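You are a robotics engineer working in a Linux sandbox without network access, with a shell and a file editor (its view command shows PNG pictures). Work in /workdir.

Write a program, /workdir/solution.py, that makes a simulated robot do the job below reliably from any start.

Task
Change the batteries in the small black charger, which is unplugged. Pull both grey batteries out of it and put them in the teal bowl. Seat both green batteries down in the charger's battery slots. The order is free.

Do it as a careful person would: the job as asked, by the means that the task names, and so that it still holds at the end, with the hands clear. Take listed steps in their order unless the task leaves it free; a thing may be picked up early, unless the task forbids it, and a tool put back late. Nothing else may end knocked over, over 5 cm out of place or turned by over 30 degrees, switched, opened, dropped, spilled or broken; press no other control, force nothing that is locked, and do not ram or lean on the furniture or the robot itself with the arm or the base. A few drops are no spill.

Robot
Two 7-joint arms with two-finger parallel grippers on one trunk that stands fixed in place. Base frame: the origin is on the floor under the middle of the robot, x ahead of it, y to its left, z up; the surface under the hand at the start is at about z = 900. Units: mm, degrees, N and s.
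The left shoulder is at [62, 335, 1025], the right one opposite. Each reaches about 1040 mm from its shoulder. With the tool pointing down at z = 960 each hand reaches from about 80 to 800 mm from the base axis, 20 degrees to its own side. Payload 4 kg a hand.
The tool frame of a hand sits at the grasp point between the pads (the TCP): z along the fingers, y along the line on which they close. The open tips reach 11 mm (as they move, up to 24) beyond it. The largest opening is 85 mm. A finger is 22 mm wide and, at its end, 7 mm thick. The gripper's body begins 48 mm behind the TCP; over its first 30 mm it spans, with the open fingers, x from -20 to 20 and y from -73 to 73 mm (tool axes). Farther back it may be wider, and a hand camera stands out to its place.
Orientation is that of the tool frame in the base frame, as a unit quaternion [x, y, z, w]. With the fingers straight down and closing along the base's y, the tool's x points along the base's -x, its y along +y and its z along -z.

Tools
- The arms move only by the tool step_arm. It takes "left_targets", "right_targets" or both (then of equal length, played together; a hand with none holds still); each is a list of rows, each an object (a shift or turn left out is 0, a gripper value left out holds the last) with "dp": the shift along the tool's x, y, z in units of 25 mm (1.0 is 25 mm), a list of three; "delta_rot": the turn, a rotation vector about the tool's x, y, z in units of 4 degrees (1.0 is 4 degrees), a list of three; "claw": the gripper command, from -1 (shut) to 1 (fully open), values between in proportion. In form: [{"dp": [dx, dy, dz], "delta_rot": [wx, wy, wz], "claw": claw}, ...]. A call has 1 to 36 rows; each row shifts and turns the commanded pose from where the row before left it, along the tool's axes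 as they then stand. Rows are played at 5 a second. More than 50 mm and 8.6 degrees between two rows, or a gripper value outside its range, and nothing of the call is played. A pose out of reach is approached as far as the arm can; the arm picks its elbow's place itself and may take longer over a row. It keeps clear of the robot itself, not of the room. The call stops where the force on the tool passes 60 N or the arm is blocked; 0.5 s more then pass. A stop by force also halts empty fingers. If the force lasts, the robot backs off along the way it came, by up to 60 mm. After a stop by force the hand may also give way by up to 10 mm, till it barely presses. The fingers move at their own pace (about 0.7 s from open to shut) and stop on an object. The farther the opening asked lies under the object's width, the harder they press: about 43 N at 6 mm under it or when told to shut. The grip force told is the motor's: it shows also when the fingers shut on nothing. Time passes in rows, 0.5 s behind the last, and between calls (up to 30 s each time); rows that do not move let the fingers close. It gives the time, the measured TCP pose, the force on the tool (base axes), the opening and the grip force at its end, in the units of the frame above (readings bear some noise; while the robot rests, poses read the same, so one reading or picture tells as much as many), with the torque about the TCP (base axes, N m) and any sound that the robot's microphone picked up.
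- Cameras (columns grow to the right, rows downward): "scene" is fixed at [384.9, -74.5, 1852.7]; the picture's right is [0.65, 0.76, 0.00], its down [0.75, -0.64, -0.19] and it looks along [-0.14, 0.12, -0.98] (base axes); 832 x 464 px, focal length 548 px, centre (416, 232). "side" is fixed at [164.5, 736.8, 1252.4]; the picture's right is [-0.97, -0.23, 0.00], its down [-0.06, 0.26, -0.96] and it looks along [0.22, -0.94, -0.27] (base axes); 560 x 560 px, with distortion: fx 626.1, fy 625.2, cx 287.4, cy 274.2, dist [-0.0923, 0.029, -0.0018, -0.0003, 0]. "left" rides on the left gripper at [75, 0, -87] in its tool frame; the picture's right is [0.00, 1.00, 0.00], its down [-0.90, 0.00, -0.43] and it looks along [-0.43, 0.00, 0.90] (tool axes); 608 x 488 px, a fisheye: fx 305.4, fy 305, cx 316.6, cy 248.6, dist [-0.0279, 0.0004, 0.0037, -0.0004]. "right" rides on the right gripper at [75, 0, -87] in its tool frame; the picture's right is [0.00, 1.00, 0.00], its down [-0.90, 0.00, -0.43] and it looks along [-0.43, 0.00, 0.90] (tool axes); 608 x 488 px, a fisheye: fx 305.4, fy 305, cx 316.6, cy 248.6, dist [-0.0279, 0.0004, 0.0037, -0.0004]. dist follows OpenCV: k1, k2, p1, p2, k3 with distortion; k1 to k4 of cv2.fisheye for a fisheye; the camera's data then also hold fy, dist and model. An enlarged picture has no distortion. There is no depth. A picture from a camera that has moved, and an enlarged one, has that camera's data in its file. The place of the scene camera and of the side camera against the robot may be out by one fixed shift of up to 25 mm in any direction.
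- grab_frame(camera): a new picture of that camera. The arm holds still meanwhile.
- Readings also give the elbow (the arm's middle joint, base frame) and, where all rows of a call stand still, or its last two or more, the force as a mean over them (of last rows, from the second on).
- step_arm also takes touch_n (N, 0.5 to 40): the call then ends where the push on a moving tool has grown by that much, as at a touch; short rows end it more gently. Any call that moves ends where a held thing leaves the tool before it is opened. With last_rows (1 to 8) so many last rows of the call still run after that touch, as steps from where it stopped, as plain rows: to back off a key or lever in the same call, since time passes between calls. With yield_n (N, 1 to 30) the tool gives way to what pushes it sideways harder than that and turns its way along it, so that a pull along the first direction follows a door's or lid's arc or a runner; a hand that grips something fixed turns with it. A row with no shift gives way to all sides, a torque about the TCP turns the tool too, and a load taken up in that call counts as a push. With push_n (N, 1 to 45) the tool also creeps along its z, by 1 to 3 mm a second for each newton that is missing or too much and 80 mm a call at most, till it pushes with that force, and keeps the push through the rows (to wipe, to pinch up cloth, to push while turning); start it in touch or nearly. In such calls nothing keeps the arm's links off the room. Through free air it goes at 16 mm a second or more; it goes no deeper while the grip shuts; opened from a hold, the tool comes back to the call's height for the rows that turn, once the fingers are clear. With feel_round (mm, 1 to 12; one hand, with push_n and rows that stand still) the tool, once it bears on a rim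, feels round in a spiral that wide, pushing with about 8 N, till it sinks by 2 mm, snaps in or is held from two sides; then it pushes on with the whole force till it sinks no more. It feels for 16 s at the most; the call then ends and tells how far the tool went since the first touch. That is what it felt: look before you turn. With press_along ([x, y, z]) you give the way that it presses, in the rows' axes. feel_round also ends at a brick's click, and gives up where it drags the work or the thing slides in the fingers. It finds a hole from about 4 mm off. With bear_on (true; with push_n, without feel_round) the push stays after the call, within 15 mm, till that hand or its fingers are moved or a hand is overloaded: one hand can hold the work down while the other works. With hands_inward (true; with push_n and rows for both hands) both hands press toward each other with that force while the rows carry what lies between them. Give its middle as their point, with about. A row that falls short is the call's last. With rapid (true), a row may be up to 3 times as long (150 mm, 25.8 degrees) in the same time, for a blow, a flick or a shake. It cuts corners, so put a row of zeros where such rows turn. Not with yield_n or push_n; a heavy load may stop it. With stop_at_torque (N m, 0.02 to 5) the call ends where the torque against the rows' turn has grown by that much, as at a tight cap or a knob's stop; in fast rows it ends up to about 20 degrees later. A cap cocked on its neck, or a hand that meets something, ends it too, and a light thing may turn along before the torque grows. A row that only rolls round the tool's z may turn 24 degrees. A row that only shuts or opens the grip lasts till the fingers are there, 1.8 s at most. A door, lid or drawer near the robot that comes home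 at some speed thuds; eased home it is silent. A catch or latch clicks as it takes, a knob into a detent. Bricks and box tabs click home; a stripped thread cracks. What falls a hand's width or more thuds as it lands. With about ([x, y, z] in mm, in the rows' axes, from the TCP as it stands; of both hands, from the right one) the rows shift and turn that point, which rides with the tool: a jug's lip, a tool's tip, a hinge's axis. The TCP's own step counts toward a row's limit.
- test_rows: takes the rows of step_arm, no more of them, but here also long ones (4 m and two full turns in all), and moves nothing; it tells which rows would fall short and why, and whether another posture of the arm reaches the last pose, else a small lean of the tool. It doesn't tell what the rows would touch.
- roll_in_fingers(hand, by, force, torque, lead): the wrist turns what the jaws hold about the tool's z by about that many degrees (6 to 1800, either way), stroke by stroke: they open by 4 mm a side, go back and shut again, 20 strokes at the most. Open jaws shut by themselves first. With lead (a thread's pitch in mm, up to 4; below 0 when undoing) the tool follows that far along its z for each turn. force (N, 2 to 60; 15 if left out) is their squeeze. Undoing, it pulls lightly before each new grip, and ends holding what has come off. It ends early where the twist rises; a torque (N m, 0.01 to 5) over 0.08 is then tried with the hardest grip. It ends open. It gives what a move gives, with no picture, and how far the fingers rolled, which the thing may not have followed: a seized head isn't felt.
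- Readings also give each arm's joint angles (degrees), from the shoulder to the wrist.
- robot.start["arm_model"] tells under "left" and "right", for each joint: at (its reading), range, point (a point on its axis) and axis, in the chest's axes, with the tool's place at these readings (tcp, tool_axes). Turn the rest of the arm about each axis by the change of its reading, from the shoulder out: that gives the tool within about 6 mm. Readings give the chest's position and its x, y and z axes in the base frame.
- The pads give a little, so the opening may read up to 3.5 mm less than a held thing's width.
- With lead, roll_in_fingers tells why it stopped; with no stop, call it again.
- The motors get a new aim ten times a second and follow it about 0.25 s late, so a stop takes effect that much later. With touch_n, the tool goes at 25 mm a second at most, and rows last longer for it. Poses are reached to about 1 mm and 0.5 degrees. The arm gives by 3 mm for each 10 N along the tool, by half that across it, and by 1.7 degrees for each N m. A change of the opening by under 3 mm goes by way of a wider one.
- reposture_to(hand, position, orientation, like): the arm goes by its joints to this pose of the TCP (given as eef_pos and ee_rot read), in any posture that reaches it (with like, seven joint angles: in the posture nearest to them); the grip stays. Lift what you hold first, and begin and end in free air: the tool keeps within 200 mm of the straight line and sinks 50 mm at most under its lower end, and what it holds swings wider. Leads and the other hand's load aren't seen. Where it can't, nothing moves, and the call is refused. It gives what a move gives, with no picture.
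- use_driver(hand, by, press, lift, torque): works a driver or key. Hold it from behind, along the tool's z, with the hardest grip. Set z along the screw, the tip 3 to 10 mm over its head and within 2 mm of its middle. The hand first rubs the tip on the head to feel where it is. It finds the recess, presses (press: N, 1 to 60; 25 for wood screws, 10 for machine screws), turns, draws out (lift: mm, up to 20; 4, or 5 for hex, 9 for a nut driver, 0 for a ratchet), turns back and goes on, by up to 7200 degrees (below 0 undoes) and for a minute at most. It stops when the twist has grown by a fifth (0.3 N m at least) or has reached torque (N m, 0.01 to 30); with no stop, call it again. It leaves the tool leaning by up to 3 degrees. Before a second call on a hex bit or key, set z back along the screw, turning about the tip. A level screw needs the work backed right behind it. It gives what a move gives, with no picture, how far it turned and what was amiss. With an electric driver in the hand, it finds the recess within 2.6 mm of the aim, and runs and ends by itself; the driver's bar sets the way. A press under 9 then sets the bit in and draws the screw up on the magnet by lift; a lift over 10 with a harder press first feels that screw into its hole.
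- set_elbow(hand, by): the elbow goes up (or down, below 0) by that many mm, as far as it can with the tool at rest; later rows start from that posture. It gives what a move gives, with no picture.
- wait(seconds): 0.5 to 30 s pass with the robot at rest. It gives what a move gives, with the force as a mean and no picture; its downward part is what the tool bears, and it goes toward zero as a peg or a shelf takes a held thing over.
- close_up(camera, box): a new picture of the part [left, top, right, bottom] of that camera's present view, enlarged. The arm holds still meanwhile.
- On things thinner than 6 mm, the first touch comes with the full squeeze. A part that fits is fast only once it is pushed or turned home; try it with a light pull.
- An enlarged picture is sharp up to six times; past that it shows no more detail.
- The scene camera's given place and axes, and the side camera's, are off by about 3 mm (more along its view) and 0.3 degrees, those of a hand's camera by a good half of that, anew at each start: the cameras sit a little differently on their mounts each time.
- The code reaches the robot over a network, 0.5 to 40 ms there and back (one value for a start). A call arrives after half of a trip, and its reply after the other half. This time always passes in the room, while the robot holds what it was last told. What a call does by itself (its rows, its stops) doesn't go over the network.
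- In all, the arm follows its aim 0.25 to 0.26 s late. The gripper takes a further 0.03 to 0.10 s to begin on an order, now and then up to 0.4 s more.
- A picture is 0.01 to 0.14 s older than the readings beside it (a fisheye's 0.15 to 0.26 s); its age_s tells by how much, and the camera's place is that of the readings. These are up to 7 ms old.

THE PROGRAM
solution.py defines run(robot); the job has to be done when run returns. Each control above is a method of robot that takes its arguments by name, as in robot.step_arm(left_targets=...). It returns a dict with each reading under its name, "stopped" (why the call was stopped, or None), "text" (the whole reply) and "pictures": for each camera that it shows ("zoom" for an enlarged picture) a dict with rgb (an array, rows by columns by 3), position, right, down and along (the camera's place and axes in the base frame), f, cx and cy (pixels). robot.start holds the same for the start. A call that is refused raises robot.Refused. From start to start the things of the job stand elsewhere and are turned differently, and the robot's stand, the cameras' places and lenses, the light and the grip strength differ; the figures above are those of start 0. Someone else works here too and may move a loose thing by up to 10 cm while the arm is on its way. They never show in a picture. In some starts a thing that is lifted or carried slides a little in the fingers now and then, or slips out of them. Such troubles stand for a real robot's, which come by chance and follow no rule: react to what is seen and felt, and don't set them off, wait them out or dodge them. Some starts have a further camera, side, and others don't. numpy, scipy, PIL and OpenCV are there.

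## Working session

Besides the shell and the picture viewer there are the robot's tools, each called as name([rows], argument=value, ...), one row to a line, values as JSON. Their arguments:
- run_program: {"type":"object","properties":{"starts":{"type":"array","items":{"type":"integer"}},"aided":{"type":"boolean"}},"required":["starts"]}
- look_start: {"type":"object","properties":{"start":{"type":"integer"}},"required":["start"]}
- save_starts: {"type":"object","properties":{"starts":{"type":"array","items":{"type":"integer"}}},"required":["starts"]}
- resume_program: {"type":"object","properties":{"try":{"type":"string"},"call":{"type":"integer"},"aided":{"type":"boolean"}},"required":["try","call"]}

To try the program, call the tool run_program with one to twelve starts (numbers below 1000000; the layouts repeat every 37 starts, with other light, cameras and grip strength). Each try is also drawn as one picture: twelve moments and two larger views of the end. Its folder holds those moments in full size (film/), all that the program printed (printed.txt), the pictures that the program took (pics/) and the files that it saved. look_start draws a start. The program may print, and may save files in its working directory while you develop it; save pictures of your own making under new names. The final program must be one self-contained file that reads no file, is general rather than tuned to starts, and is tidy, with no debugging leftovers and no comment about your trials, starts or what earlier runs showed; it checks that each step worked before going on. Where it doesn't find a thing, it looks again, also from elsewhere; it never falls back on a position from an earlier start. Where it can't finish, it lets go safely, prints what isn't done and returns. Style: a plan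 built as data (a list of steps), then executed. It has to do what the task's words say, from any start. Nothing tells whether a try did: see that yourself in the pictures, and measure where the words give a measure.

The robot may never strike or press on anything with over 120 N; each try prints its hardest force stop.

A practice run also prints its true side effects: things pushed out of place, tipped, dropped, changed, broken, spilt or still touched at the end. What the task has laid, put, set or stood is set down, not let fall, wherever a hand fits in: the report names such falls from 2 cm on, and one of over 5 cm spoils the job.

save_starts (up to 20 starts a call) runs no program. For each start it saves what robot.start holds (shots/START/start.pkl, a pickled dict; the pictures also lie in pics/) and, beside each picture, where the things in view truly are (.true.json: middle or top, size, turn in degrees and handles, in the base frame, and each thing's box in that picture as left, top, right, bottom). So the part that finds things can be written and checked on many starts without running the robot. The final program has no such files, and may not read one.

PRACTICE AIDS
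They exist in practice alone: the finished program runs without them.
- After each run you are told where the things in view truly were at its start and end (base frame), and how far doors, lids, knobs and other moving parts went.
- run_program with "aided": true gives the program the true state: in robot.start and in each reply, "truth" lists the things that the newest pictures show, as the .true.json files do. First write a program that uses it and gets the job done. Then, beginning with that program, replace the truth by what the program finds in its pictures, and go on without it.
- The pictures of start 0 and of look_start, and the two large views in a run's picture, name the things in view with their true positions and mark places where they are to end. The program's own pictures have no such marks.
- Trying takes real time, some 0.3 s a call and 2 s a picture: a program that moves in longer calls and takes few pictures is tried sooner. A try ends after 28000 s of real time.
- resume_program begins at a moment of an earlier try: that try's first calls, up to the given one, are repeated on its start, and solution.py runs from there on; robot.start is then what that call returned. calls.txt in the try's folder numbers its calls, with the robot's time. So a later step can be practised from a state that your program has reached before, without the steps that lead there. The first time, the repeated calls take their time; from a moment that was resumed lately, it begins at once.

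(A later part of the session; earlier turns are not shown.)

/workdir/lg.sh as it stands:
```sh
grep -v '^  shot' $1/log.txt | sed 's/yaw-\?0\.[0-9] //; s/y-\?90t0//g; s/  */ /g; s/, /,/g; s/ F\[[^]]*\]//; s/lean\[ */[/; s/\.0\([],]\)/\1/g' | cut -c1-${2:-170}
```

run_program(starts=[39,42,43,46,47,48], aided=true)

```text
start 39: the program ran to its end; ended at 228 s after 136 calls; force stops 0; side effects: none; picture: runs/020_start39/film.png
truly, at the start (base frame, mm): spent battery middle [587.0, 18.0, 932.0], turned 90.0 degrees; teal baby bowl middle [577.0, -289.0, 921.0], turned -30.0 degrees; spent battery middle [586.0, 42.0, 932.0], turned 90.0 degrees; rechargeable battery middle [489.0, 160.0, 907.0], turned 90.0 degrees; battery charger bay top [587.0, 30.0, 921.0], turned -90.0 degrees; rechargeable battery middle [432.0, 20.0, 907.0], turned 90.0 degrees; empty drink can middle [400.0, -270.0, 957.0], turned 90.0 degrees; battery charger middle [580.0, 30.0, 916.0], turned -90.0 degrees; battery charger left contact spring middle [615.0, 43.0, 928.0], slid to 0.9 (shut 0.0, open 4.0); battery charger right contact spring middle [615.0, 17.0, 928.0], slid to 0.9 (shut 0.0, open 4.0); can crusher lever middle [588.0, -450.0, 1153.0], turned to 50.0 degrees (shut -8.0, open 50.0); iron heat dial middle [640.0, 285.0, 979.0], turned to 0.0 degrees (shut 0.0, open 270.0); iron middle [640.0, 300.0, 976.0], turned -90.0 degrees; battery charger cord middle [674.0, 15.0, 922.0]
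truly, at the end (base frame, mm): spent battery middle [565.0, -301.0, 911.0], turned 45.0 degrees; teal baby bowl middle [576.0, -290.0, 921.0], turned -29.0 degrees; spent battery middle [584.0, -281.0, 911.0], turned 45.0 degrees; rechargeable battery middle [584.0, 40.0, 931.0], turned -89.0 degrees; battery charger bay top [584.0, 29.0, 921.0], turned -89.0 degrees; rechargeable battery middle [584.0, 15.0, 931.0], turned -89.0 degrees; empty drink can middle [400.0, -270.0, 957.0], turned 90.0 degrees; can crusher lever middle [588.0, -450.0, 1153.0], turned to 50.0 degrees (shut -8.0, open 50.0); face flannel middle [603.0, 499.0, 901.0]; iron heat dial middle [640.0, 285.0, 979.0], turned to 0.0 degrees (shut 0.0, open 270.0)
truly, parts that move: battery charger left contact spring slides from 0 (shut) to 4 (open) mm: 0.9 at the start, -0 to 1.4 on the way, 1.3 at the end; battery charger right contact spring slides from 0 (shut) to 4 (open) mm: 0.9 at the start, -0 to 1.4 on the way, 1.4 at the end; can crusher lever turns from -8 (shut) to 50 (open) degrees: 50 at the start, 50 to 50 on the way, 50 at the end; iron heat dial turns from 0 (shut) to 270 (open) degrees: 0 at the start, 0 to 0 on the way, 0 at the end; nappy unit top drawer slides from 0 (shut) to 400 (open) mm: 0 at the start, 0 to 0 on the way, 0 at the end; dog unit drawer slides from 0 (shut) to 400 (open) mm: 0 at the start, 0 to 0 on the way, 0 at the end

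start 42: the program ran to its end; ended at 195 s after 128 calls; force stops 0; side effects: cell1 is still touched; picture: runs/020_start42/film.png
truly, at the start (base frame, mm): spent battery middle [537.0, 18.0, 932.0], turned 90.0 degrees; teal baby bowl middle [387.0, -77.0, 921.0], turned -159.0 degrees; spent battery middle [536.0, 42.0, 932.0], turned 90.0 degrees; rechargeable battery middle [331.0, 84.0, 907.0], turned 90.0 degrees; battery charger bay top [537.0, 30.0, 921.0], turned -90.0 degrees; rechargeable battery middle [365.0, 180.0, 907.0], turned 90.0 degrees; iron heat dial middle [590.0, 285.0, 979.0], turned to 0.0 degrees (shut 0.0, open 270.0); empty drink can middle [350.0, -270.0, 957.0], turned 90.0 degrees; iron middle [590.0, 300.0, 976.0], turned -90.0 degrees; battery charger middle [530.0, 30.0, 916.0], turned -90.0 degrees; battery charger right contact spring middle [565.0, 17.0, 928.0], slid to 0.9 (shut 0.0, open 4.0); battery charger left contact spring middle [565.0, 43.0, 928.0], slid to 0.9 (shut 0.0, open 4.0); battery charger cord middle [624.0, 14.0, 922.0]; face flannel middle [553.0, 499.0, 901.0]; nappy unit top drawer middle [442.0, 254.0, 758.0], slid to 0.0 (shut 0.0, open 400.0); can crusher lever middle [538.0, -450.0, 1153.0], turned to 50.0 degrees (shut -8.0, open 50.0)
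truly, at the end (base frame, mm): spent battery middle [385.0, -96.0, 911.0], turned 85.0 degrees; teal baby bowl middle [387.0, -77.0, 921.0], turned -159.0 degrees; spent battery middle [387.0, -68.0, 911.0], turned 90.0 degrees; rechargeable battery middle [442.0, 107.0, 1098.0], turned 90.0 degrees; battery charger bay top [535.0, 30.0, 921.0], turned -89.0 degrees; rechargeable battery middle [535.0, 42.0, 931.0], turned -89.0 degrees; battery charger left contact spring middle [563.0, 43.0, 928.0], slid to 1.4 (shut 0.0, open 4.0); battery charger middle [528.0, 30.0, 916.0], turned -89.0 degrees; battery charger right contact spring middle [562.0, 17.0, 928.0], slid to -0.0 (shut 0.0, open 4.0); empty drink can middle [350.0, -270.0, 957.0], turned 90.0 degrees; iron heat dial middle [590.0, 285.0, 979.0], turned to 0.0 degrees (shut 0.0, open 270.0); can crusher lever middle [538.0, -450.0, 1153.0], turned to 50.0 degrees (shut -8.0, open 50.0); battery charger cord middle [623.0, 15.0, 922.0]; iron middle [590.0, 300.0, 976.0], turned -90.0 degrees; battery charger plug middle [710.0, 30.0, 921.0], turned -90.0 degrees; nappy unit top drawer middle [442.0, 254.0, 758.0], slid to 0.0 (shut 0.0, open 400.0)
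truly, parts that move: iron heat dial turns from 0 (shut) to 270 (open) degrees: 0 at the start, 0 to 0 on the way, 0 at the end; battery charger right contact spring slides from 0 (shut) to 4 (open) mm: 0.9 at the start, -0 to 1 on the way, -0 at the end; battery charger left contact spring slides from 0 (shut) to 4 (open) mm: 0.9 at the start, -0 to 1.4 on the way, 1.4 at the end; nappy unit top drawer slides from 0 (shut) to 400 (open) mm: 0 at the start, 0 to 0 on the way, 0 at the end; can crusher lever turns from -8 (shut) to 50 (open) degrees: 50 at the start, 50 to 50 on the way, 50 at the end; dog unit drawer slides from 0 (shut) to 400 (open) mm: 0 at the start, 0 to 0 on the way, 0 at the end; nappy unit second drawer slides from 0 (shut) to 400 (open) mm: 0 at the start, 0 to 0 on the way, 0 at the end

start 43: the program ran to its end; ended at 228 s after 138 calls; force stops 0; side effects: none; picture: runs/020_start43/film.png
truly, at the start (base frame, mm): spent battery middle [637.0, 18.0, 932.0], turned 90.0 degrees; teal baby bowl middle [623.0, -226.0, 921.0], turned -126.0 degrees; spent battery middle [637.0, 42.0, 932.0], turned 90.0 degrees; rechargeable battery middle [449.0, 297.0, 907.0], turned 90.0 degrees; battery charger bay top [637.0, 30.0, 921.0], turned -90.0 degrees; rechargeable battery middle [599.0, -73.0, 907.0], turned 90.0 degrees; empty drink can middle [450.0, -270.0, 957.0], turned 90.0 degrees; battery charger middle [630.0, 30.0, 916.0], turned -90.0 degrees; battery charger right contact spring middle [665.0, 17.0, 928.0], slid to 0.9 (shut 0.0, open 4.0); iron heat dial middle [690.0, 285.0, 979.0], turned to 0.0 degrees (shut 0.0, open 270.0); can crusher lever middle [638.0, -450.0, 1153.0], turned to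 50.0 degrees (shut -8.0, open 50.0); battery charger left contact spring middle [665.0, 43.0, 928.0], slid to 0.9 (shut 0.0, open 4.0)
truly, at the end (base frame, mm): spent battery middle [617.0, -236.0, 911.0], turned 60.0 degrees; teal baby bowl middle [624.0, -226.0, 921.0], turned -126.0 degrees; spent battery middle [630.0, -211.0, 911.0], turned 60.0 degrees; rechargeable battery middle [636.0, 43.0, 931.0], turned -91.0 degrees; battery charger bay top [636.0, 32.0, 921.0], turned -91.0 degrees; rechargeable battery middle [635.0, 20.0, 931.0], turned -91.0 degrees; empty drink can middle [450.0, -270.0, 957.0], turned 90.0 degrees; can crusher lever middle [638.0, -450.0, 1153.0], turned to 50.0 degrees (shut -8.0, open 50.0)
truly, parts that move: battery charger right contact spring slides from 0 (shut) to 4 (open) mm: 0.9 at the start, -0 to 1.4 on the way, 1.4 at the end; iron heat dial turns from 0 (shut) to 270 (open) degrees: 0 at the start, 0 to 0 on the way, 0 at the end; can crusher lever turns from -8 (shut) to 50 (open) degrees: 50 at the start, 50 to 50 on the way, 50 at the end; battery charger left contact spring slides from 0 (shut) to 4 (open) mm: 0.9 at the start, -0 to 1.4 on the way, 1.4 at the end; nappy unit top drawer slides from 0 (shut) to 400 (open) mm: 0 at the start, 0 to 0 on the way, 0 at the end; dog unit drawer slides from 0 (shut) to 400 (open) mm: 0 at the start, 0 to 0 on the way, 0 at the end; nappy unit second drawer slides from 0 (shut) to 400 (open) mm: 0 at the start, 0 to 0 on the way, 0 at the end

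start 46: the program ran to its end; ended at 231 s after 142 calls; force stops 0; side effects: none; picture: runs/020_start46/film.png
truly, at the start (base frame, mm): spent battery middle [537.0, 18.0, 932.0], turned 90.0 degrees; teal baby bowl middle [293.0, -46.0, 921.0], turned -119.0 degrees; spent battery middle [537.0, 42.0, 932.0], turned 90.0 degrees; rechargeable battery middle [274.0, 233.0, 907.0], turned 90.0 degrees; battery charger bay top [537.0, 30.0, 921.0], turned -90.0 degrees; rechargeable battery middle [420.0, -36.0, 907.0], turned 90.0 degrees; iron heat dial middle [590.0, 285.0, 979.0], turned to 0.0 degrees (shut 0.0, open 270.0); empty drink can middle [350.0, -270.0, 957.0], turned 90.0 degrees; iron middle [590.0, 300.0, 976.0], turned -90.0 degrees; battery charger left contact spring middle [565.0, 43.0, 928.0], slid to 0.9 (shut 0.0, open 4.0); battery charger middle [530.0, 30.0, 916.0], turned -90.0 degrees; battery charger right contact spring middle [565.0, 17.0, 928.0], slid to 0.9 (shut 0.0, open 4.0); battery charger cord middle [624.0, 14.0, 922.0]; nappy unit top drawer middle [442.0, 254.0, 758.0], slid to 0.0 (shut 0.0, open 400.0); face flannel middle [554.0, 499.0, 901.0]; can crusher lever middle [538.0, -450.0, 1153.0], turned to 50.0 degrees (shut -8.0, open 50.0)
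truly, at the end (base frame, mm): spent battery middle [293.0, -59.0, 911.0], turned 90.0 degrees; teal baby bowl middle [293.0, -46.0, 921.0], turned -119.0 degrees; spent battery middle [288.0, -36.0, 911.0], turned 90.0 degrees; rechargeable battery middle [532.0, 15.0, 931.0], turned -89.0 degrees; battery charger bay top [532.0, 27.0, 921.0], turned -89.0 degrees; rechargeable battery middle [532.0, 37.0, 931.0], turned -89.0 degrees; empty drink can middle [350.0, -270.0, 957.0], turned 90.0 degrees; can crusher lever middle [538.0, -450.0, 1153.0], turned to 50.0 degrees (shut -8.0, open 50.0); face flannel middle [554.0, 499.0, 901.0]; iron heat dial middle [590.0, 285.0, 979.0], turned to 0.0 degrees (shut 0.0, open 270.0); iron middle [590.0, 300.0, 976.0], turned -90.0 degrees; dog unit drawer middle [441.0, -321.0, 756.0], slid to 0.0 (shut 0.0, open 400.0); hand brush middle [310.0, 860.0, 939.0], turned -90.0 degrees
truly, parts that move: iron heat dial turns from 0 (shut) to 270 (open) degrees: 0 at the start, 0 to 0 on the way, 0 at the end; battery charger left contact spring slides from 0 (shut) to 4 (open) mm: 0.9 at the start, -0 to 1.4 on the way, 1.3 at the end; battery charger right contact spring slides from 0 (shut) to 4 (open) mm: 0.9 at the start, -0 to 1.5 on the way, 1.5 at the end; nappy unit top drawer slides from 0 (shut) to 400 (open) mm: 0 at the start, 0 to 0 on the way, 0 at the end; can crusher lever turns from -8 (shut) to 50 (open) degrees: 50 at the start, 50 to 50 on the way, 50 at the end; dog unit drawer slides from 0 (shut) to 400 (open) mm: 0 at the start, 0 to 0 on the way, 0 at the end; nappy unit second drawer slides from 0 (shut) to 400 (open) mm: 0 at the start, 0 to 0 on the way, 0 at the end

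start 47: the program ran to its end; ended at 243 s after 143 calls; force stops 0; side effects: none; picture: runs/020_start47/film.png
truly, at the start (base frame, mm): spent battery middle [587.0, 18.0, 932.0], turned 90.0 degrees; teal baby bowl middle [516.0, -320.0, 921.0], turned 3.0 degrees; spent battery middle [587.0, 42.0, 932.0], turned 90.0 degrees; rechargeable battery middle [446.0, 120.0, 907.0], turned 90.0 degrees; battery charger bay top [587.0, 30.0, 921.0], turned -90.0 degrees; rechargeable battery middle [296.0, -12.0, 907.0], turned 90.0 degrees; empty drink can middle [400.0, -270.0, 957.0], turned 90.0 degrees; battery charger middle [580.0, 30.0, 916.0], turned -90.0 degrees; battery charger left contact spring middle [615.0, 43.0, 928.0], slid to 0.9 (shut 0.0, open 4.0); battery charger right contact spring middle [615.0, 17.0, 928.0], slid to 0.9 (shut 0.0, open 4.0); iron heat dial middle [640.0, 285.0, 979.0], turned to 0.0 degrees (shut 0.0, open 270.0); can crusher lever middle [588.0, -450.0, 1153.0], turned to 50.0 degrees (shut -8.0, open 50.0); iron middle [640.0, 300.0, 976.0], turned -90.0 degrees; battery charger cord middle [674.0, 14.0, 922.0]; nappy unit top drawer middle [492.0, 254.0, 758.0], slid to 0.0 (shut 0.0, open 400.0)
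truly, at the end (base frame, mm): spent battery middle [515.0, -297.0, 911.0], turned -87.0 degrees; teal baby bowl middle [516.0, -319.0, 921.0], turned 3.0 degrees; spent battery middle [527.0, -331.0, 911.0], turned -59.0 degrees; rechargeable battery middle [583.0, 44.0, 931.0], turned -90.0 degrees; battery charger bay top [583.0, 31.0, 921.0], turned -90.0 degrees; rechargeable battery middle [583.0, 18.0, 931.0], turned -90.0 degrees; empty drink can middle [400.0, -270.0, 957.0], turned 90.0 degrees; can crusher lever middle [588.0, -450.0, 1153.0], turned to 50.0 degrees (shut -8.0, open 50.0); face flannel middle [604.0, 499.0, 901.0]; iron heat dial middle [640.0, 285.0, 979.0], turned to 0.0 degrees (shut 0.0, open 270.0)
truly, parts that move: battery charger left contact spring slides from 0 (shut) to 4 (open) mm: 0.9 at the start, -0 to 1.4 on the way, 1.4 at the end; battery charger right contact spring slides from 0 (shut) to 4 (open) mm: 0.9 at the start, -0 to 1.4 on the way, 1.4 at the end; iron heat dial turns from 0 (shut) to 270 (open) degrees: 0 at the start, 0 to 0 on the way, 0 at the end; can crusher lever turns from -8 (shut) to 50 (open) degrees: 50 at the start, 50 to 50 on the way, 50 at the end; nappy unit top drawer slides from 0 (shut) to 400 (open) mm: 0 at the start, 0 to 0 on the way, 0 at the end; dog unit drawer slides from 0 (shut) to 400 (open) mm: 0 at the start, 0 to 0 on the way, 0 at the end

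start 48: the program ran to its end; ended at 225 s after 137 calls; force stops 0; side effects: none; picture: runs/020_start48/film.png
truly, at the start (base frame, mm): spent battery middle [537.0, 18.0, 932.0], turned 90.0 degrees; teal baby bowl middle [489.0, -91.0, 921.0], turned -80.0 degrees; spent battery middle [537.0, 42.0, 932.0], turned 90.0 degrees; rechargeable battery middle [439.0, 311.0, 907.0], turned 90.0 degrees; battery charger bay top [537.0, 30.0, 921.0], turned -90.0 degrees; rechargeable battery middle [404.0, 218.0, 907.0], turned 90.0 degrees; battery charger right contact spring middle [565.0, 17.0, 928.0], slid to 0.9 (shut 0.0, open 4.0); battery charger middle [530.0, 30.0, 916.0], turned -90.0 degrees; battery charger left contact spring middle [565.0, 43.0, 928.0], slid to 0.9 (shut 0.0, open 4.0); battery charger cord middle [624.0, 14.0, 922.0]; empty drink can middle [350.0, -270.0, 957.0], turned 90.0 degrees; battery charger plug middle [710.0, 30.0, 921.0], turned -90.0 degrees; iron heat dial middle [590.0, 285.0, 979.0], turned to 0.0 degrees (shut 0.0, open 270.0); can crusher lever middle [538.0, -450.0, 1153.0], turned to 50.0 degrees (shut -8.0, open 50.0); iron middle [590.0, 300.0, 976.0], turned -90.0 degrees
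truly, at the end (base frame, mm): spent battery middle [488.0, -112.0, 911.0], turned 89.0 degrees; teal baby bowl middle [489.0, -92.0, 921.0], turned -80.0 degrees; spent battery middle [488.0, -84.0, 911.0], turned 90.0 degrees; rechargeable battery middle [532.0, 16.0, 931.0], turned -89.0 degrees; battery charger bay top [532.0, 30.0, 921.0], turned -89.0 degrees; rechargeable battery middle [532.0, 43.0, 931.0], turned -89.0 degrees; empty drink can middle [350.0, -270.0, 957.0], turned 90.0 degrees; can crusher lever middle [538.0, -450.0, 1153.0], turned to 50.0 degrees (shut -8.0, open 50.0); face flannel middle [554.0, 499.0, 901.0]; iron heat dial middle [590.0, 285.0, 979.0], turned to 0.0 degrees (shut 0.0, open 270.0); iron middle [590.0, 300.0, 976.0], turned -90.0 degrees; dog unit drawer middle [441.0, -321.0, 756.0], slid to 0.0 (shut 0.0, open 400.0)
truly, parts that move: battery charger right contact spring slides from 0 (shut) to 4 (open) mm: 0.9 at the start, -0 to 1.4 on the way, 1.4 at the end; battery charger left contact spring slides from 0 (shut) to 4 (open) mm: 0.9 at the start, -0 to 1.4 on the way, 1.4 at the end; iron heat dial turns from 0 (shut) to 270 (open) degrees: 0 at the start, 0 to 0 on the way, 0 at the end; can crusher lever turns from -8 (shut) to 50 (open) degrees: 50 at the start, 50 to 50 on the way, 50 at the end; dog unit drawer slides from 0 (shut) to 400 (open) mm: 0 at the start, 0 to 0 on the way, 0 at the end; nappy unit top drawer slides from 0 (shut) to 400 (open) mm: 0 at the start, 0 to 0 on the way, 0 at the end; nappy unit second drawer slides from 0 (shut) to 400 (open) mm: 0 at the start, 0 to 0 on the way, 0 at the end
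```

```bash
cd /workdir && sh lg.sh runs/020_start42 | tail -50; wc -l src/*.py
```

```text
> choose_grip Way(37.6,left,[350.1 85.8 926.9],y-2,(26.00,14.00,None))
 #109 t174.3 l n7 [368.3,89.7,959] yaw-1.3 [-5.6 30. ] w25.9 J[-10,56,-76,117] 
> see_battery (green,[329.66,83.97,907],[1,-0.01,-0])
 #111 t176.8 l n9 [350,85.8,928.6] yaw-1.3 [-5.6 30. ] w25.9 J[-10,57,-75,115] 
 #112 t178.4 l n4 [350,85.8,928.6] yaw-1.3 [-5.6 30. ] w13.9 J[-10,57,-75,115] | gr(331,84,907)y89t0
 #113 t179.9 l n5 [363,87.3,949.8] yaw-1.3 [-5.6 30. ] w13.9 J[-10,56,-75,116] | gr(344,85,928)y89t0
seat a green battery in the right slot: there is no free place for the battery
 #114 t181.3 l n4 [377.7,90.6,976.6] yaw-1.3 [-5.6 30. ] w13.9 J[-10,55,-76,118] | gr(359,89,955)y89t0
seat a green battery in the right slot: there is no free place for the battery
 #115 t182.7 l n4 [393.8,93.6,1001.2] yaw-1.3 [-5.6 30. ] w13.9 J[-9,55,-76,119] | gr(375,91,980)y89t0
seat a green battery in the right slot: there is no free place for the battery
 #116 t184.0 l n4 [407.8,96.4,1026.3] yaw-1.4 [-5.4 30. ] w13.9 J[-8,54,-76,120] | gr(389,94,1005)y89t0
seat a green battery in the right slot: there is no free place for the battery
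 #117 t185.4 l n4 [422.5,99.3,1052.7] yaw-1.3 [-5.5 30. ] w13.9 J[-6,53,-76,122] | gr(404,97,1031)y89t0
seat a green battery in the right slot: there is no free place for the battery
 #118 t186.8 l n4 [438.5,101.6,1079.9] yaw-1.3 [-5.5 30. ] w13.9 J[-4,53,-75,123] | gr(420,99,1058)y89t0
Not done: seat a green battery in the right slot (there is no free place for the battery).
check the charger and the bowl: there is no free place for the battery
 #119 t188.2 l n4 [451.3,104.5,1101.1] yaw-1.3 [-5.3 30. ] w13.9 J[4,45,-44,138] ['left hand out of reach,approached as far as the arm can: row 4 (row 4: joint 6 at its e
getting clear: the left hand did not arrive (out of reach)
check the charger and the bowl: there is no free place for the battery
 #120 t189.0 l n4 [451.2,105,1102] yaw-1.2 [-5.4 30. ] w13.9 J[6,43,-35,142] ['left hand out of reach,approached as far as the arm can: row 1 (row 1: joint 6 at its end (
getting clear: the left hand did not arrive (out of reach)
check the charger and the bowl: there is no free place for the battery
 #121 t189.7 l n4 [452.1,105,1104] yaw-1.5 [-5.9 29.8] w13.9 J[6,43,-37,142] ['left hand out of reach,approached as far as the arm can: row 1 (row 1: joint 6 at its end (
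getting clear: the left hand did not arrive (out of reach)
check the charger and the bowl: there is no free place for the battery
 #122 t190.5 l n4 [453.8,105.7,1105.5] yaw-1.5 [-5.9 29.7] w13.9 J[6,43,-37,142] ['left hand out of reach,approached as far as the arm can: row 1 (row 1: joint 6 at its e
getting clear: the left hand did not arrive (out of reach)
check the charger and the bowl: there is no free place for the battery
 #123 t191.4 l n4 [456.7,107.3,1112.7] yaw-1.1 [-7.3 28.2] w13.9 J[2,44,-47,138] ['left hand out of reach,approached as far as the arm can: row 2 (row 2: joint 6 at its e
getting clear: the left hand did not arrive (out of reach)
Not done: check the charger and the bowl (there is no free place for the battery).
take the hands away: there is no free place for the battery
 #124 t192.2 l n4 [457.9,108.5,1116.1] [-7.3 28.2] w13.9 J[4,42,-39,141] ['left hand out of reach,approached as far as the arm can: row 1 (row 1: joint 6 at its end (1 is
getting clear: the left hand did not arrive (out of reach)
take the hands away: there is no free place for the battery
 #125 t193.0 l n4 [457.9,108.1,1116.9] yaw-1.1 [-7.3 28.2] w13.9 J[4,42,-39,142] ['left hand out of reach,approached as far as the arm can: row 1 (row 1: joint 6 at its e
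getting clear: the left hand did not arrive (out of reach)
take the hands away: there is no free place for the battery
 #126 t193.8 l n4 [459.1,108.8,1118.4] [-7.8 27.5] w13.9 J[4,42,-39,142] ['left hand out of reach,approached as far as the arm can: row 1 (row 1: joint 6 at its end (1 is
getting clear: the left hand did not arrive (out of reach)
take the hands away: there is no free place for the battery
 #127 t194.6 l n4 [459.1,109.1,1119.4] [-7.8 27.6] w13.9 J[5,41,-37,143] ['left hand out of reach,approached as far as the arm can: row 1 (row 1: joint 6 at its end (1 is
getting clear: the left hand did not arrive (out of reach)
take the hands away: there is no free place for the battery
 #128 t195.3 l n4 [460.2,110,1120.8] [-7.8 27.5] w13.9 J[5,42,-36,143] ['left hand out of reach,approached as far as the arm can: row 1 (row 1: joint 6 at its end (1 is a
getting clear: the left hand did not arrive (out of reach)
Not done: take the hands away (there is no free place for the battery).
END calls 128 shots 35 cpu 22 t 195.3
  343 src/core.py
   42 src/dbg.py
   36 src/hooks.py
  654 src/job.py
  263 src/vision.py
 1338 total
```

```bash
cd /workdir && cat src/core.py
```

```text
"""Change the batteries in the small black charger.

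The hand cameras find the things. The job is a list of steps; each step is tried, checked
and, if need be, tried again. Lengths are in mm, angles in degrees, forces in N.
"""
import itertools
from collections import namedtuple
from functools import cached_property

import cv2
import numpy as np
from scipy import ndimage
from scipy.optimize import least_squares
from scipy.spatial.transform import Rotation

# The robot
UP = np.array([0.0, 0.0, 1.0])
FINGERS_DOWN = np.diag([-1.0, 1.0, -1.0])
SHOULDER = {"left": np.array([62.0, 335.0, 1025.0]), "right": np.array([62.0, -335.0, 1025.0])}
OUTWARD = {"left": 1.0, "right": -1.0}
WRIST_BACK = 310.0       # from the TCP back to the wrist joint
WRIST_REACH = 716.0      # from the shoulder to the wrist, with the elbow still bent
TIP = 24.0               # how far nearly shut fingertips reach beyond the TCP
FULL_OPENING = 85.0
LENS_AT = np.array([75.0, 0.0, -87.0])

# The things
TABLE_Z = 900.0
BATTERY_LENGTH, BATTERY_RADIUS = 50.0, 7.0
SLEEVE = np.array([-24.0, 16.4])  # the ends of a green sleeve, from the battery's middle toward its silver cap
CHARGER_SIZE = (105.0, 75.0)
DECK_Z = TABLE_Z + 19.0  # the charger's top, where the plus signs are
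RIM_Z = TABLE_Z + 32.0
SEAT_Z = TABLE_Z + 31.0  # the axis of a seated battery
MARK_SPACING = 11.0
MARKS_TO_SEATS = 35.0
SLOT_OFFSET = 12.0       # from the charger's middle line to a slot
RIM_OFFSET = 28.0        # and to the rim beside it
BOWL_RADIUS, BOWL_RIM_Z, BOWL_FLOOR_Z = 56.0, TABLE_Z + 41.0, TABLE_Z + 4.0
CLUTTER_TOP = TABLE_Z + 160.0
SAFE_Z = CLUTTER_TOP + 70.0

# The way of working
GRIP_OFFSET = 8.0        # a battery is held this far from its middle, toward the flat end
ROCKING = 18.0           # the hand rocks this far over the rim to lift a battery off its contacts
LAYING_TILT = 15.0
LAYING_GAP = 4.5
TRIES = 5
SURVEY_POSES = {"left": [(340, 360, 40), (500, 330, 30), (520, 110, 0), (340, 110, 0)],
                "right": [(340, -220, -25), (500, -210, -10), (520, -40, 0), (340, -40, 0)]}
SURVEY_SHIFTS = np.array([(0.0, 0.0, 0.0), (35.0, 25.0, 0.0), (-30.0, 45.0, -15.0)])

Pose = namedtuple("Pose", "p R")


class Setback(Exception):
    """A try at a step did not work; the step may be tried again."""


# ---------------------------------------------------------------- geometry

def turn(axis, degrees):
    return Rotation.from_rotvec(np.radians(degrees) * np.asarray(axis, float)).as_matrix()


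def heading(degrees):
    return np.array([np.cos(np.radians(degrees)), np.sin(np.radians(degrees)), 0.0])


def bearing(vector):
    return float(np.degrees(np.arctan2(vector[1], vector[0])))


def wrap(degrees):
    return (degrees + 180.0) % 360.0 - 180.0


def unit(vector):
    return vector / max(np.linalg.norm(vector), 1e-9)


def angle_between(R1, R2):
    return float(np.degrees(Rotation.from_matrix(R1.T @ R2).magnitude()))


def attitude(yaw, pitch=0.0, roll=0.0):
    """Fingers down with the camera behind `yaw`; pitch tips the hand's top toward `yaw`, roll to its right."""
    return turn(UP, yaw) @ turn([1, 0, 0], roll) @ turn([0, 1, 0], pitch) @ FINGERS_DOWN


def yaw_and_lean(R):
    """Split an attitude into a turn about the vertical and a lean (a level rotation vector)."""
    axis = np.cross(UP, -R[:, 2])
    lean = unit(axis) * np.arctan2(np.linalg.norm(axis), -R[2, 2])
    upright = Rotation.from_rotvec(-lean).as_matrix() @ R
    return bearing(-upright[:, 0]), lean


def shifted(pose, shift):
    return Pose(pose.p + shift, pose.R)


def raised(pose, height):
    return shifted(pose, height * UP)


def backed(pose, distance):
    return shifted(pose, -distance * pose.R[:, 2])


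def level_distance(a, b):
    return float(np.linalg.norm((a - b)[:2]))


def swung(pose, pivot, axis, degrees):
    Q = turn(axis, degrees)
    return Pose(pivot + Q @ (pose.p - pivot), Q @ pose.R)


# ---------------------------------------------------------------- cameras

class View:
    """One picture with the camera that took it."""

    def __init__(self, picture, tool, mount):
        self.picture, self.tool = picture, tool
        self.rgb = picture.get("rgb")
        self.position, self.axes = self.mounted(mount)

    @cached_property
    def colours(self):
        return colours(self)

    def mounted(self, mount):
        """The camera's place and axes, given how it sits off its stated mount (shift and turn, tool axes)."""
        axes = np.column_stack([self.picture[name] for name in ("right", "down", "along")])
        return (self.picture["position"] + self.tool.R @ mount[:3],
                Rotation.from_rotvec(self.tool.R @ np.radians(mount[3:])).as_matrix() @ axes)

    def project(self, points):
        c = self.picture
        x, y, z = np.moveaxis((np.asarray(points) - self.position) @ self.axes, -1, 0)
        if c.get("model") == "fisheye":
            r = np.hypot(x, y) + 1e-9
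            theta = np.minimum(np.arctan2(r, z), 1.45)
            scale = theta * np.polyval([*c["dist"][::-1], 1.0], theta ** 2) / r
        else:
            scale = 1.0 / np.maximum(z, 1e-3)
        return np.stack([c["cx"] + c["f"] * x * scale - 0.5, c["cy"] + c.get("fy", c["f"]) * y * scale - 0.5], -1)

    def sample(self, image, points):
        """What `image`, laid over this picture, shows at a 2-D array of points in space."""
        where = self.project(points).astype(np.float32)
        return cv2.remap(image, where[..., 0], where[..., 1], cv2.INTER_LINEAR)


class Grid:
    """Square cells on a level plane; rows run along x, columns along y."""

    def __init__(self, low, high, cell):
        self.low, self.cell = np.asarray(low, float)[:2], cell
        self.shape = tuple(np.ceil((np.asarray(high, float)[:2] - self.low) / cell).astype(int))

    @classmethod
    def around(cls, centre, half, cell):
        return cls(centre[:2] - half, centre[:2] + half, cell)

    def points(self, z):
        rows, columns = np.indices(self.shape)
        return np.stack([self.low[0] + rows * self.cell, self.low[1] + columns * self.cell,
                         np.full(self.shape, float(z))], -1)

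    def place(self, cells):
        return self.low + np.asarray(cells, float) * self.cell

    def index(self, points):
        cells = np.rint((np.asarray(points)[..., :2] - self.low) / self.cell).astype(int)
        cells = np.clip(cells, 0, np.array(self.shape) - 1)
        return cells[..., 0], cells[..., 1]

    def disc(self, diameter):
        size = int(diameter / self.cell) | 1
        return cv2.getStructuringElement(cv2.MORPH_ELLIPSE, (size, size))


# ---------------------------------------------------------------- one arm

def tip_length(opening):
    """How far the fingertips reach beyond the TCP; they draw back as they open."""
    return np.sqrt(57.0 ** 2 - (opening / 2.0 - 6.1) ** 2) - 33.0


def tips_below(R, opening):
    """How far the lowest point of the fingertips, whose corners are round, lies below the TCP."""
    x, y, z = R[2]
    return -z * (tip_length(opening) - 4.0) + 7.0 * abs(x) + (opening / 2.0 + 7.0) * abs(y) + 4.0 * np.hypot(x, z)


def hand_spheres(opening):
    """The hand as spheres (x, y, z, radius) in the tool's axes; the first four are the fingers."""
    half = opening / 2.0
    pairs = [(0, half + 7, 14, 11), (0, half + 8, -5, 13), (0, half + 15, -24, 18), (0, 42, -48, 19),
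             (0, 52, -70, 19), (55, 25, -150, 25)]
    singles = [(0, 0, -70, 35), (0, 0, -110, 40), (82, 0, -100, 22), (55, 0, -115, 12), (-45, 0, -103, 25)]
    wrist = [(0, 0, z, 48) for z in (-160, -210, -260, -310)]
    return np.array([(x, sign * y, z, r) for x, y, z, r in pairs for sign in (1, -1)] + singles + wrist, float)


class Hand:
    def __init__(self, robot, side):
        self.robot, self.side = robot, side
        self.mount = np.zeros(6)
        self.calibrated = False
        self.read(robot.start)
        self.aim = self.pose
        lens = robot.start["pictures"][side]
        self.lens = {key: lens[key] for key in ("f", "fy", "cx", "cy", "dist", "model") if key in lens}
        self.lens_axes = {name: self.pose.R.T @ lens[name] for name in ("right", "down", "along")}
        self.picture_size = np.array(lens["rgb"].shape[1::-1])

    def read(self, reply):
        self.pose = Pose(np.array(reply[self.side + "_eef_pos"], float),
                         Rotation.from_quat(reply[self.side + "_ee_rot"]).as_matrix())
        self.force = np.array(reply[self.side + "_force"], float)
        self.width = reply[self.side + "_width"]
        self.last_joint = reply[self.side + "_joint angles"][6]

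    # Reach

    def wrist_offset(self, pose):
        return pose.p - WRIST_BACK * pose.R[:, 2] - SHOULDER[self.side]

    def middle_yaw(self, pose):
        """The yaw at which the wrist's last joint stands in the middle of its range."""
        return bearing(self.wrist_offset(pose)) + 180.0 * OUTWARD[self.side]

    def can_reach(self, pose):
        twist = wrap(yaw_and_lean(pose.R)[0] - self.middle_yaw(pose))
        return np.linalg.norm(self.wrist_offset(pose)) <= WRIST_REACH and abs(twist) <= 163.0

    def leaned_to_reach(self, pose):
        """The same place, with the hand's top leaning toward the shoulder as far as the reach asks."""
        axis = unit(np.cross(UP, SHOULDER[self.side] - pose.p))
        for degrees in np.arange(0.0, 50.0, 0.5):
            leaned = swung(pose, pose.p, axis, degrees)
            if np.linalg.norm(self.wrist_offset(leaned)) <= WRIST_REACH + 1.0:
                break
        return leaned

    # Moving

    def route(self, goals, stride, start=None):
        """Poses a row apart from the present aim through the goals, turning the way the wrist allows."""
        start = start or self.aim
        yaw, lean = yaw_and_lean(start.R)
        expected = self.middle_yaw(start) - OUTWARD[self.side] * self.last_joint
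        yaw = expected + wrap(yaw - expected)
        poses = []
        for goal in goals:
            goal_yaw, goal_lean = yaw_and_lean(goal.R)
            near = yaw if abs(wrap(goal_yaw - yaw)) < 3.0 else self.middle_yaw(goal)
            goal_yaw = near + wrap(goal_yaw - near)
            turning = np.hypot(goal_yaw - yaw, np.degrees(np.linalg.norm(goal_lean - lean)))
            count = int(max(np.linalg.norm(goal.p - start.p) / stride, turning / min(stride, 7.5))) + 1
            for share in np.arange(1, count + 1) / count:
                R = Rotation.from_rotvec(lean + share * (goal_lean - lean)).as_matrix()
                poses.append(self.leaned_to_reach(Pose(start.p + share * (goal.p - start.p),
                                                       R @ attitude(yaw + share * (goal_yaw - yaw)))))
            start, yaw, lean = goal, goal_yaw, goal_lean
        return poses

    def rows_through(self, poses):
        rows, last = [], self.aim
        for pose in poses:
            rotation = Rotation.from_matrix(last.R.T @ pose.R).as_rotvec()
            parts = int(np.degrees(np.linalg.norm(rotation)) / 8.4) + 1
            for part in range(parts):
                R = last.R @ Rotation.from_rotvec(rotation * part / parts).as_matrix()
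                rows.append({"dp": (R.T @ (pose.p - last.p) / parts / 25.0).tolist(),
                             "delta_rot": (np.degrees(rotation) / parts / 4.0).tolist()})
            last = pose
        return rows

    def play(self, rows, **options):
        """Play the rows; tell why they were stopped, if they were."""
        for first in range(0, len(rows), 36):
            reply = self.robot.step_arm(**{self.side + "_targets": rows[first:first + 36]}, **options)
            self.read(reply)
            if reply["stopped"]:
                return reply["stopped"]
            if "out of reach" in reply["text"]:
                return "out of reach"
        return None

    def move(self, *goals, stride=40.0, opening=None, rest=0, touch=None):
        """Go through the goals. With `touch` (N), stop at a touch and tell whether there was one."""
        poses = self.route(goals, stride)
        rows = self.rows_through(poses) + [{} for _ in range(rest)]
        if opening is not None:
            rows[0]["claw"] = 2.0 * opening / FULL_OPENING - 1.0
        stop = self.play(rows, **({"touch_n": touch} if touch else {}))
        touched = bool(touch and stop and "as much as was asked" in stop)
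        astray = np.linalg.norm(self.pose.p - poses[-1].p) > 12.0 or angle_between(self.pose.R, poses[-1].R) > 3.0
        self.aim = self.pose if stop or astray else poses[-1]
        if not touched and (stop or astray):
            raise Setback(f"the {self.side} hand did not arrive ({stop})")
        return touched

    def settle(self, goal):
        """Go to a pose close by and work off the small error with which the arm reaches it."""
        for _ in range(3):
            error = goal.p - self.pose.p
            if np.abs(error[:2]).max() < 0.7 and abs(error[2]) < 1.5 and angle_between(self.aim.R, goal.R) < 0.5:
                break
            share = 1.0 if np.linalg.norm(error) > 2.0 else 0.8
            self.move(Pose(self.aim.p + share * error, goal.R), stride=10.0, rest=1)

    def feel(self, shift, force):
        """Creep by the shift; tell whether the hand met the force on the way."""
        return self.move(shifted(self.aim, shift), stride=2.0, rest=1, touch=force)

    def grip(self, opening):
        self.move(self.aim, opening=opening, rest=3)

    def let_go(self):
        """Open just enough; a smaller change would go by way of a wide opening."""
        self.grip(min(self.width + 3.8, FULL_OPENING))

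    # Looking

    def look(self):
        picture = self.robot.grab_frame(camera=self.side)["pictures"][self.side]
        return View(picture, self.pose, self.mount)

    def look_closely(self, point, radius):
        """An enlarged picture of what lies within `radius` of the point."""
        camera = {name: self.pose.R @ axis for name, axis in self.lens_axes.items()}
        view = View({**self.lens, **camera, "position": self.pose.p + self.pose.R @ LENS_AT}, self.pose, self.mount)
        half = min(self.lens["f"] * np.arctan(radius / np.linalg.norm(point - view.position)), 190.0)
        middle = np.clip(view.project(point), half, self.picture_size - half)
        box = [int(v) for v in (*(middle - half), *(middle + half))]
        picture = self.robot.close_up(camera=self.side, box=box)["pictures"]["zoom"]
        return View(picture, self.pose, self.mount)
```

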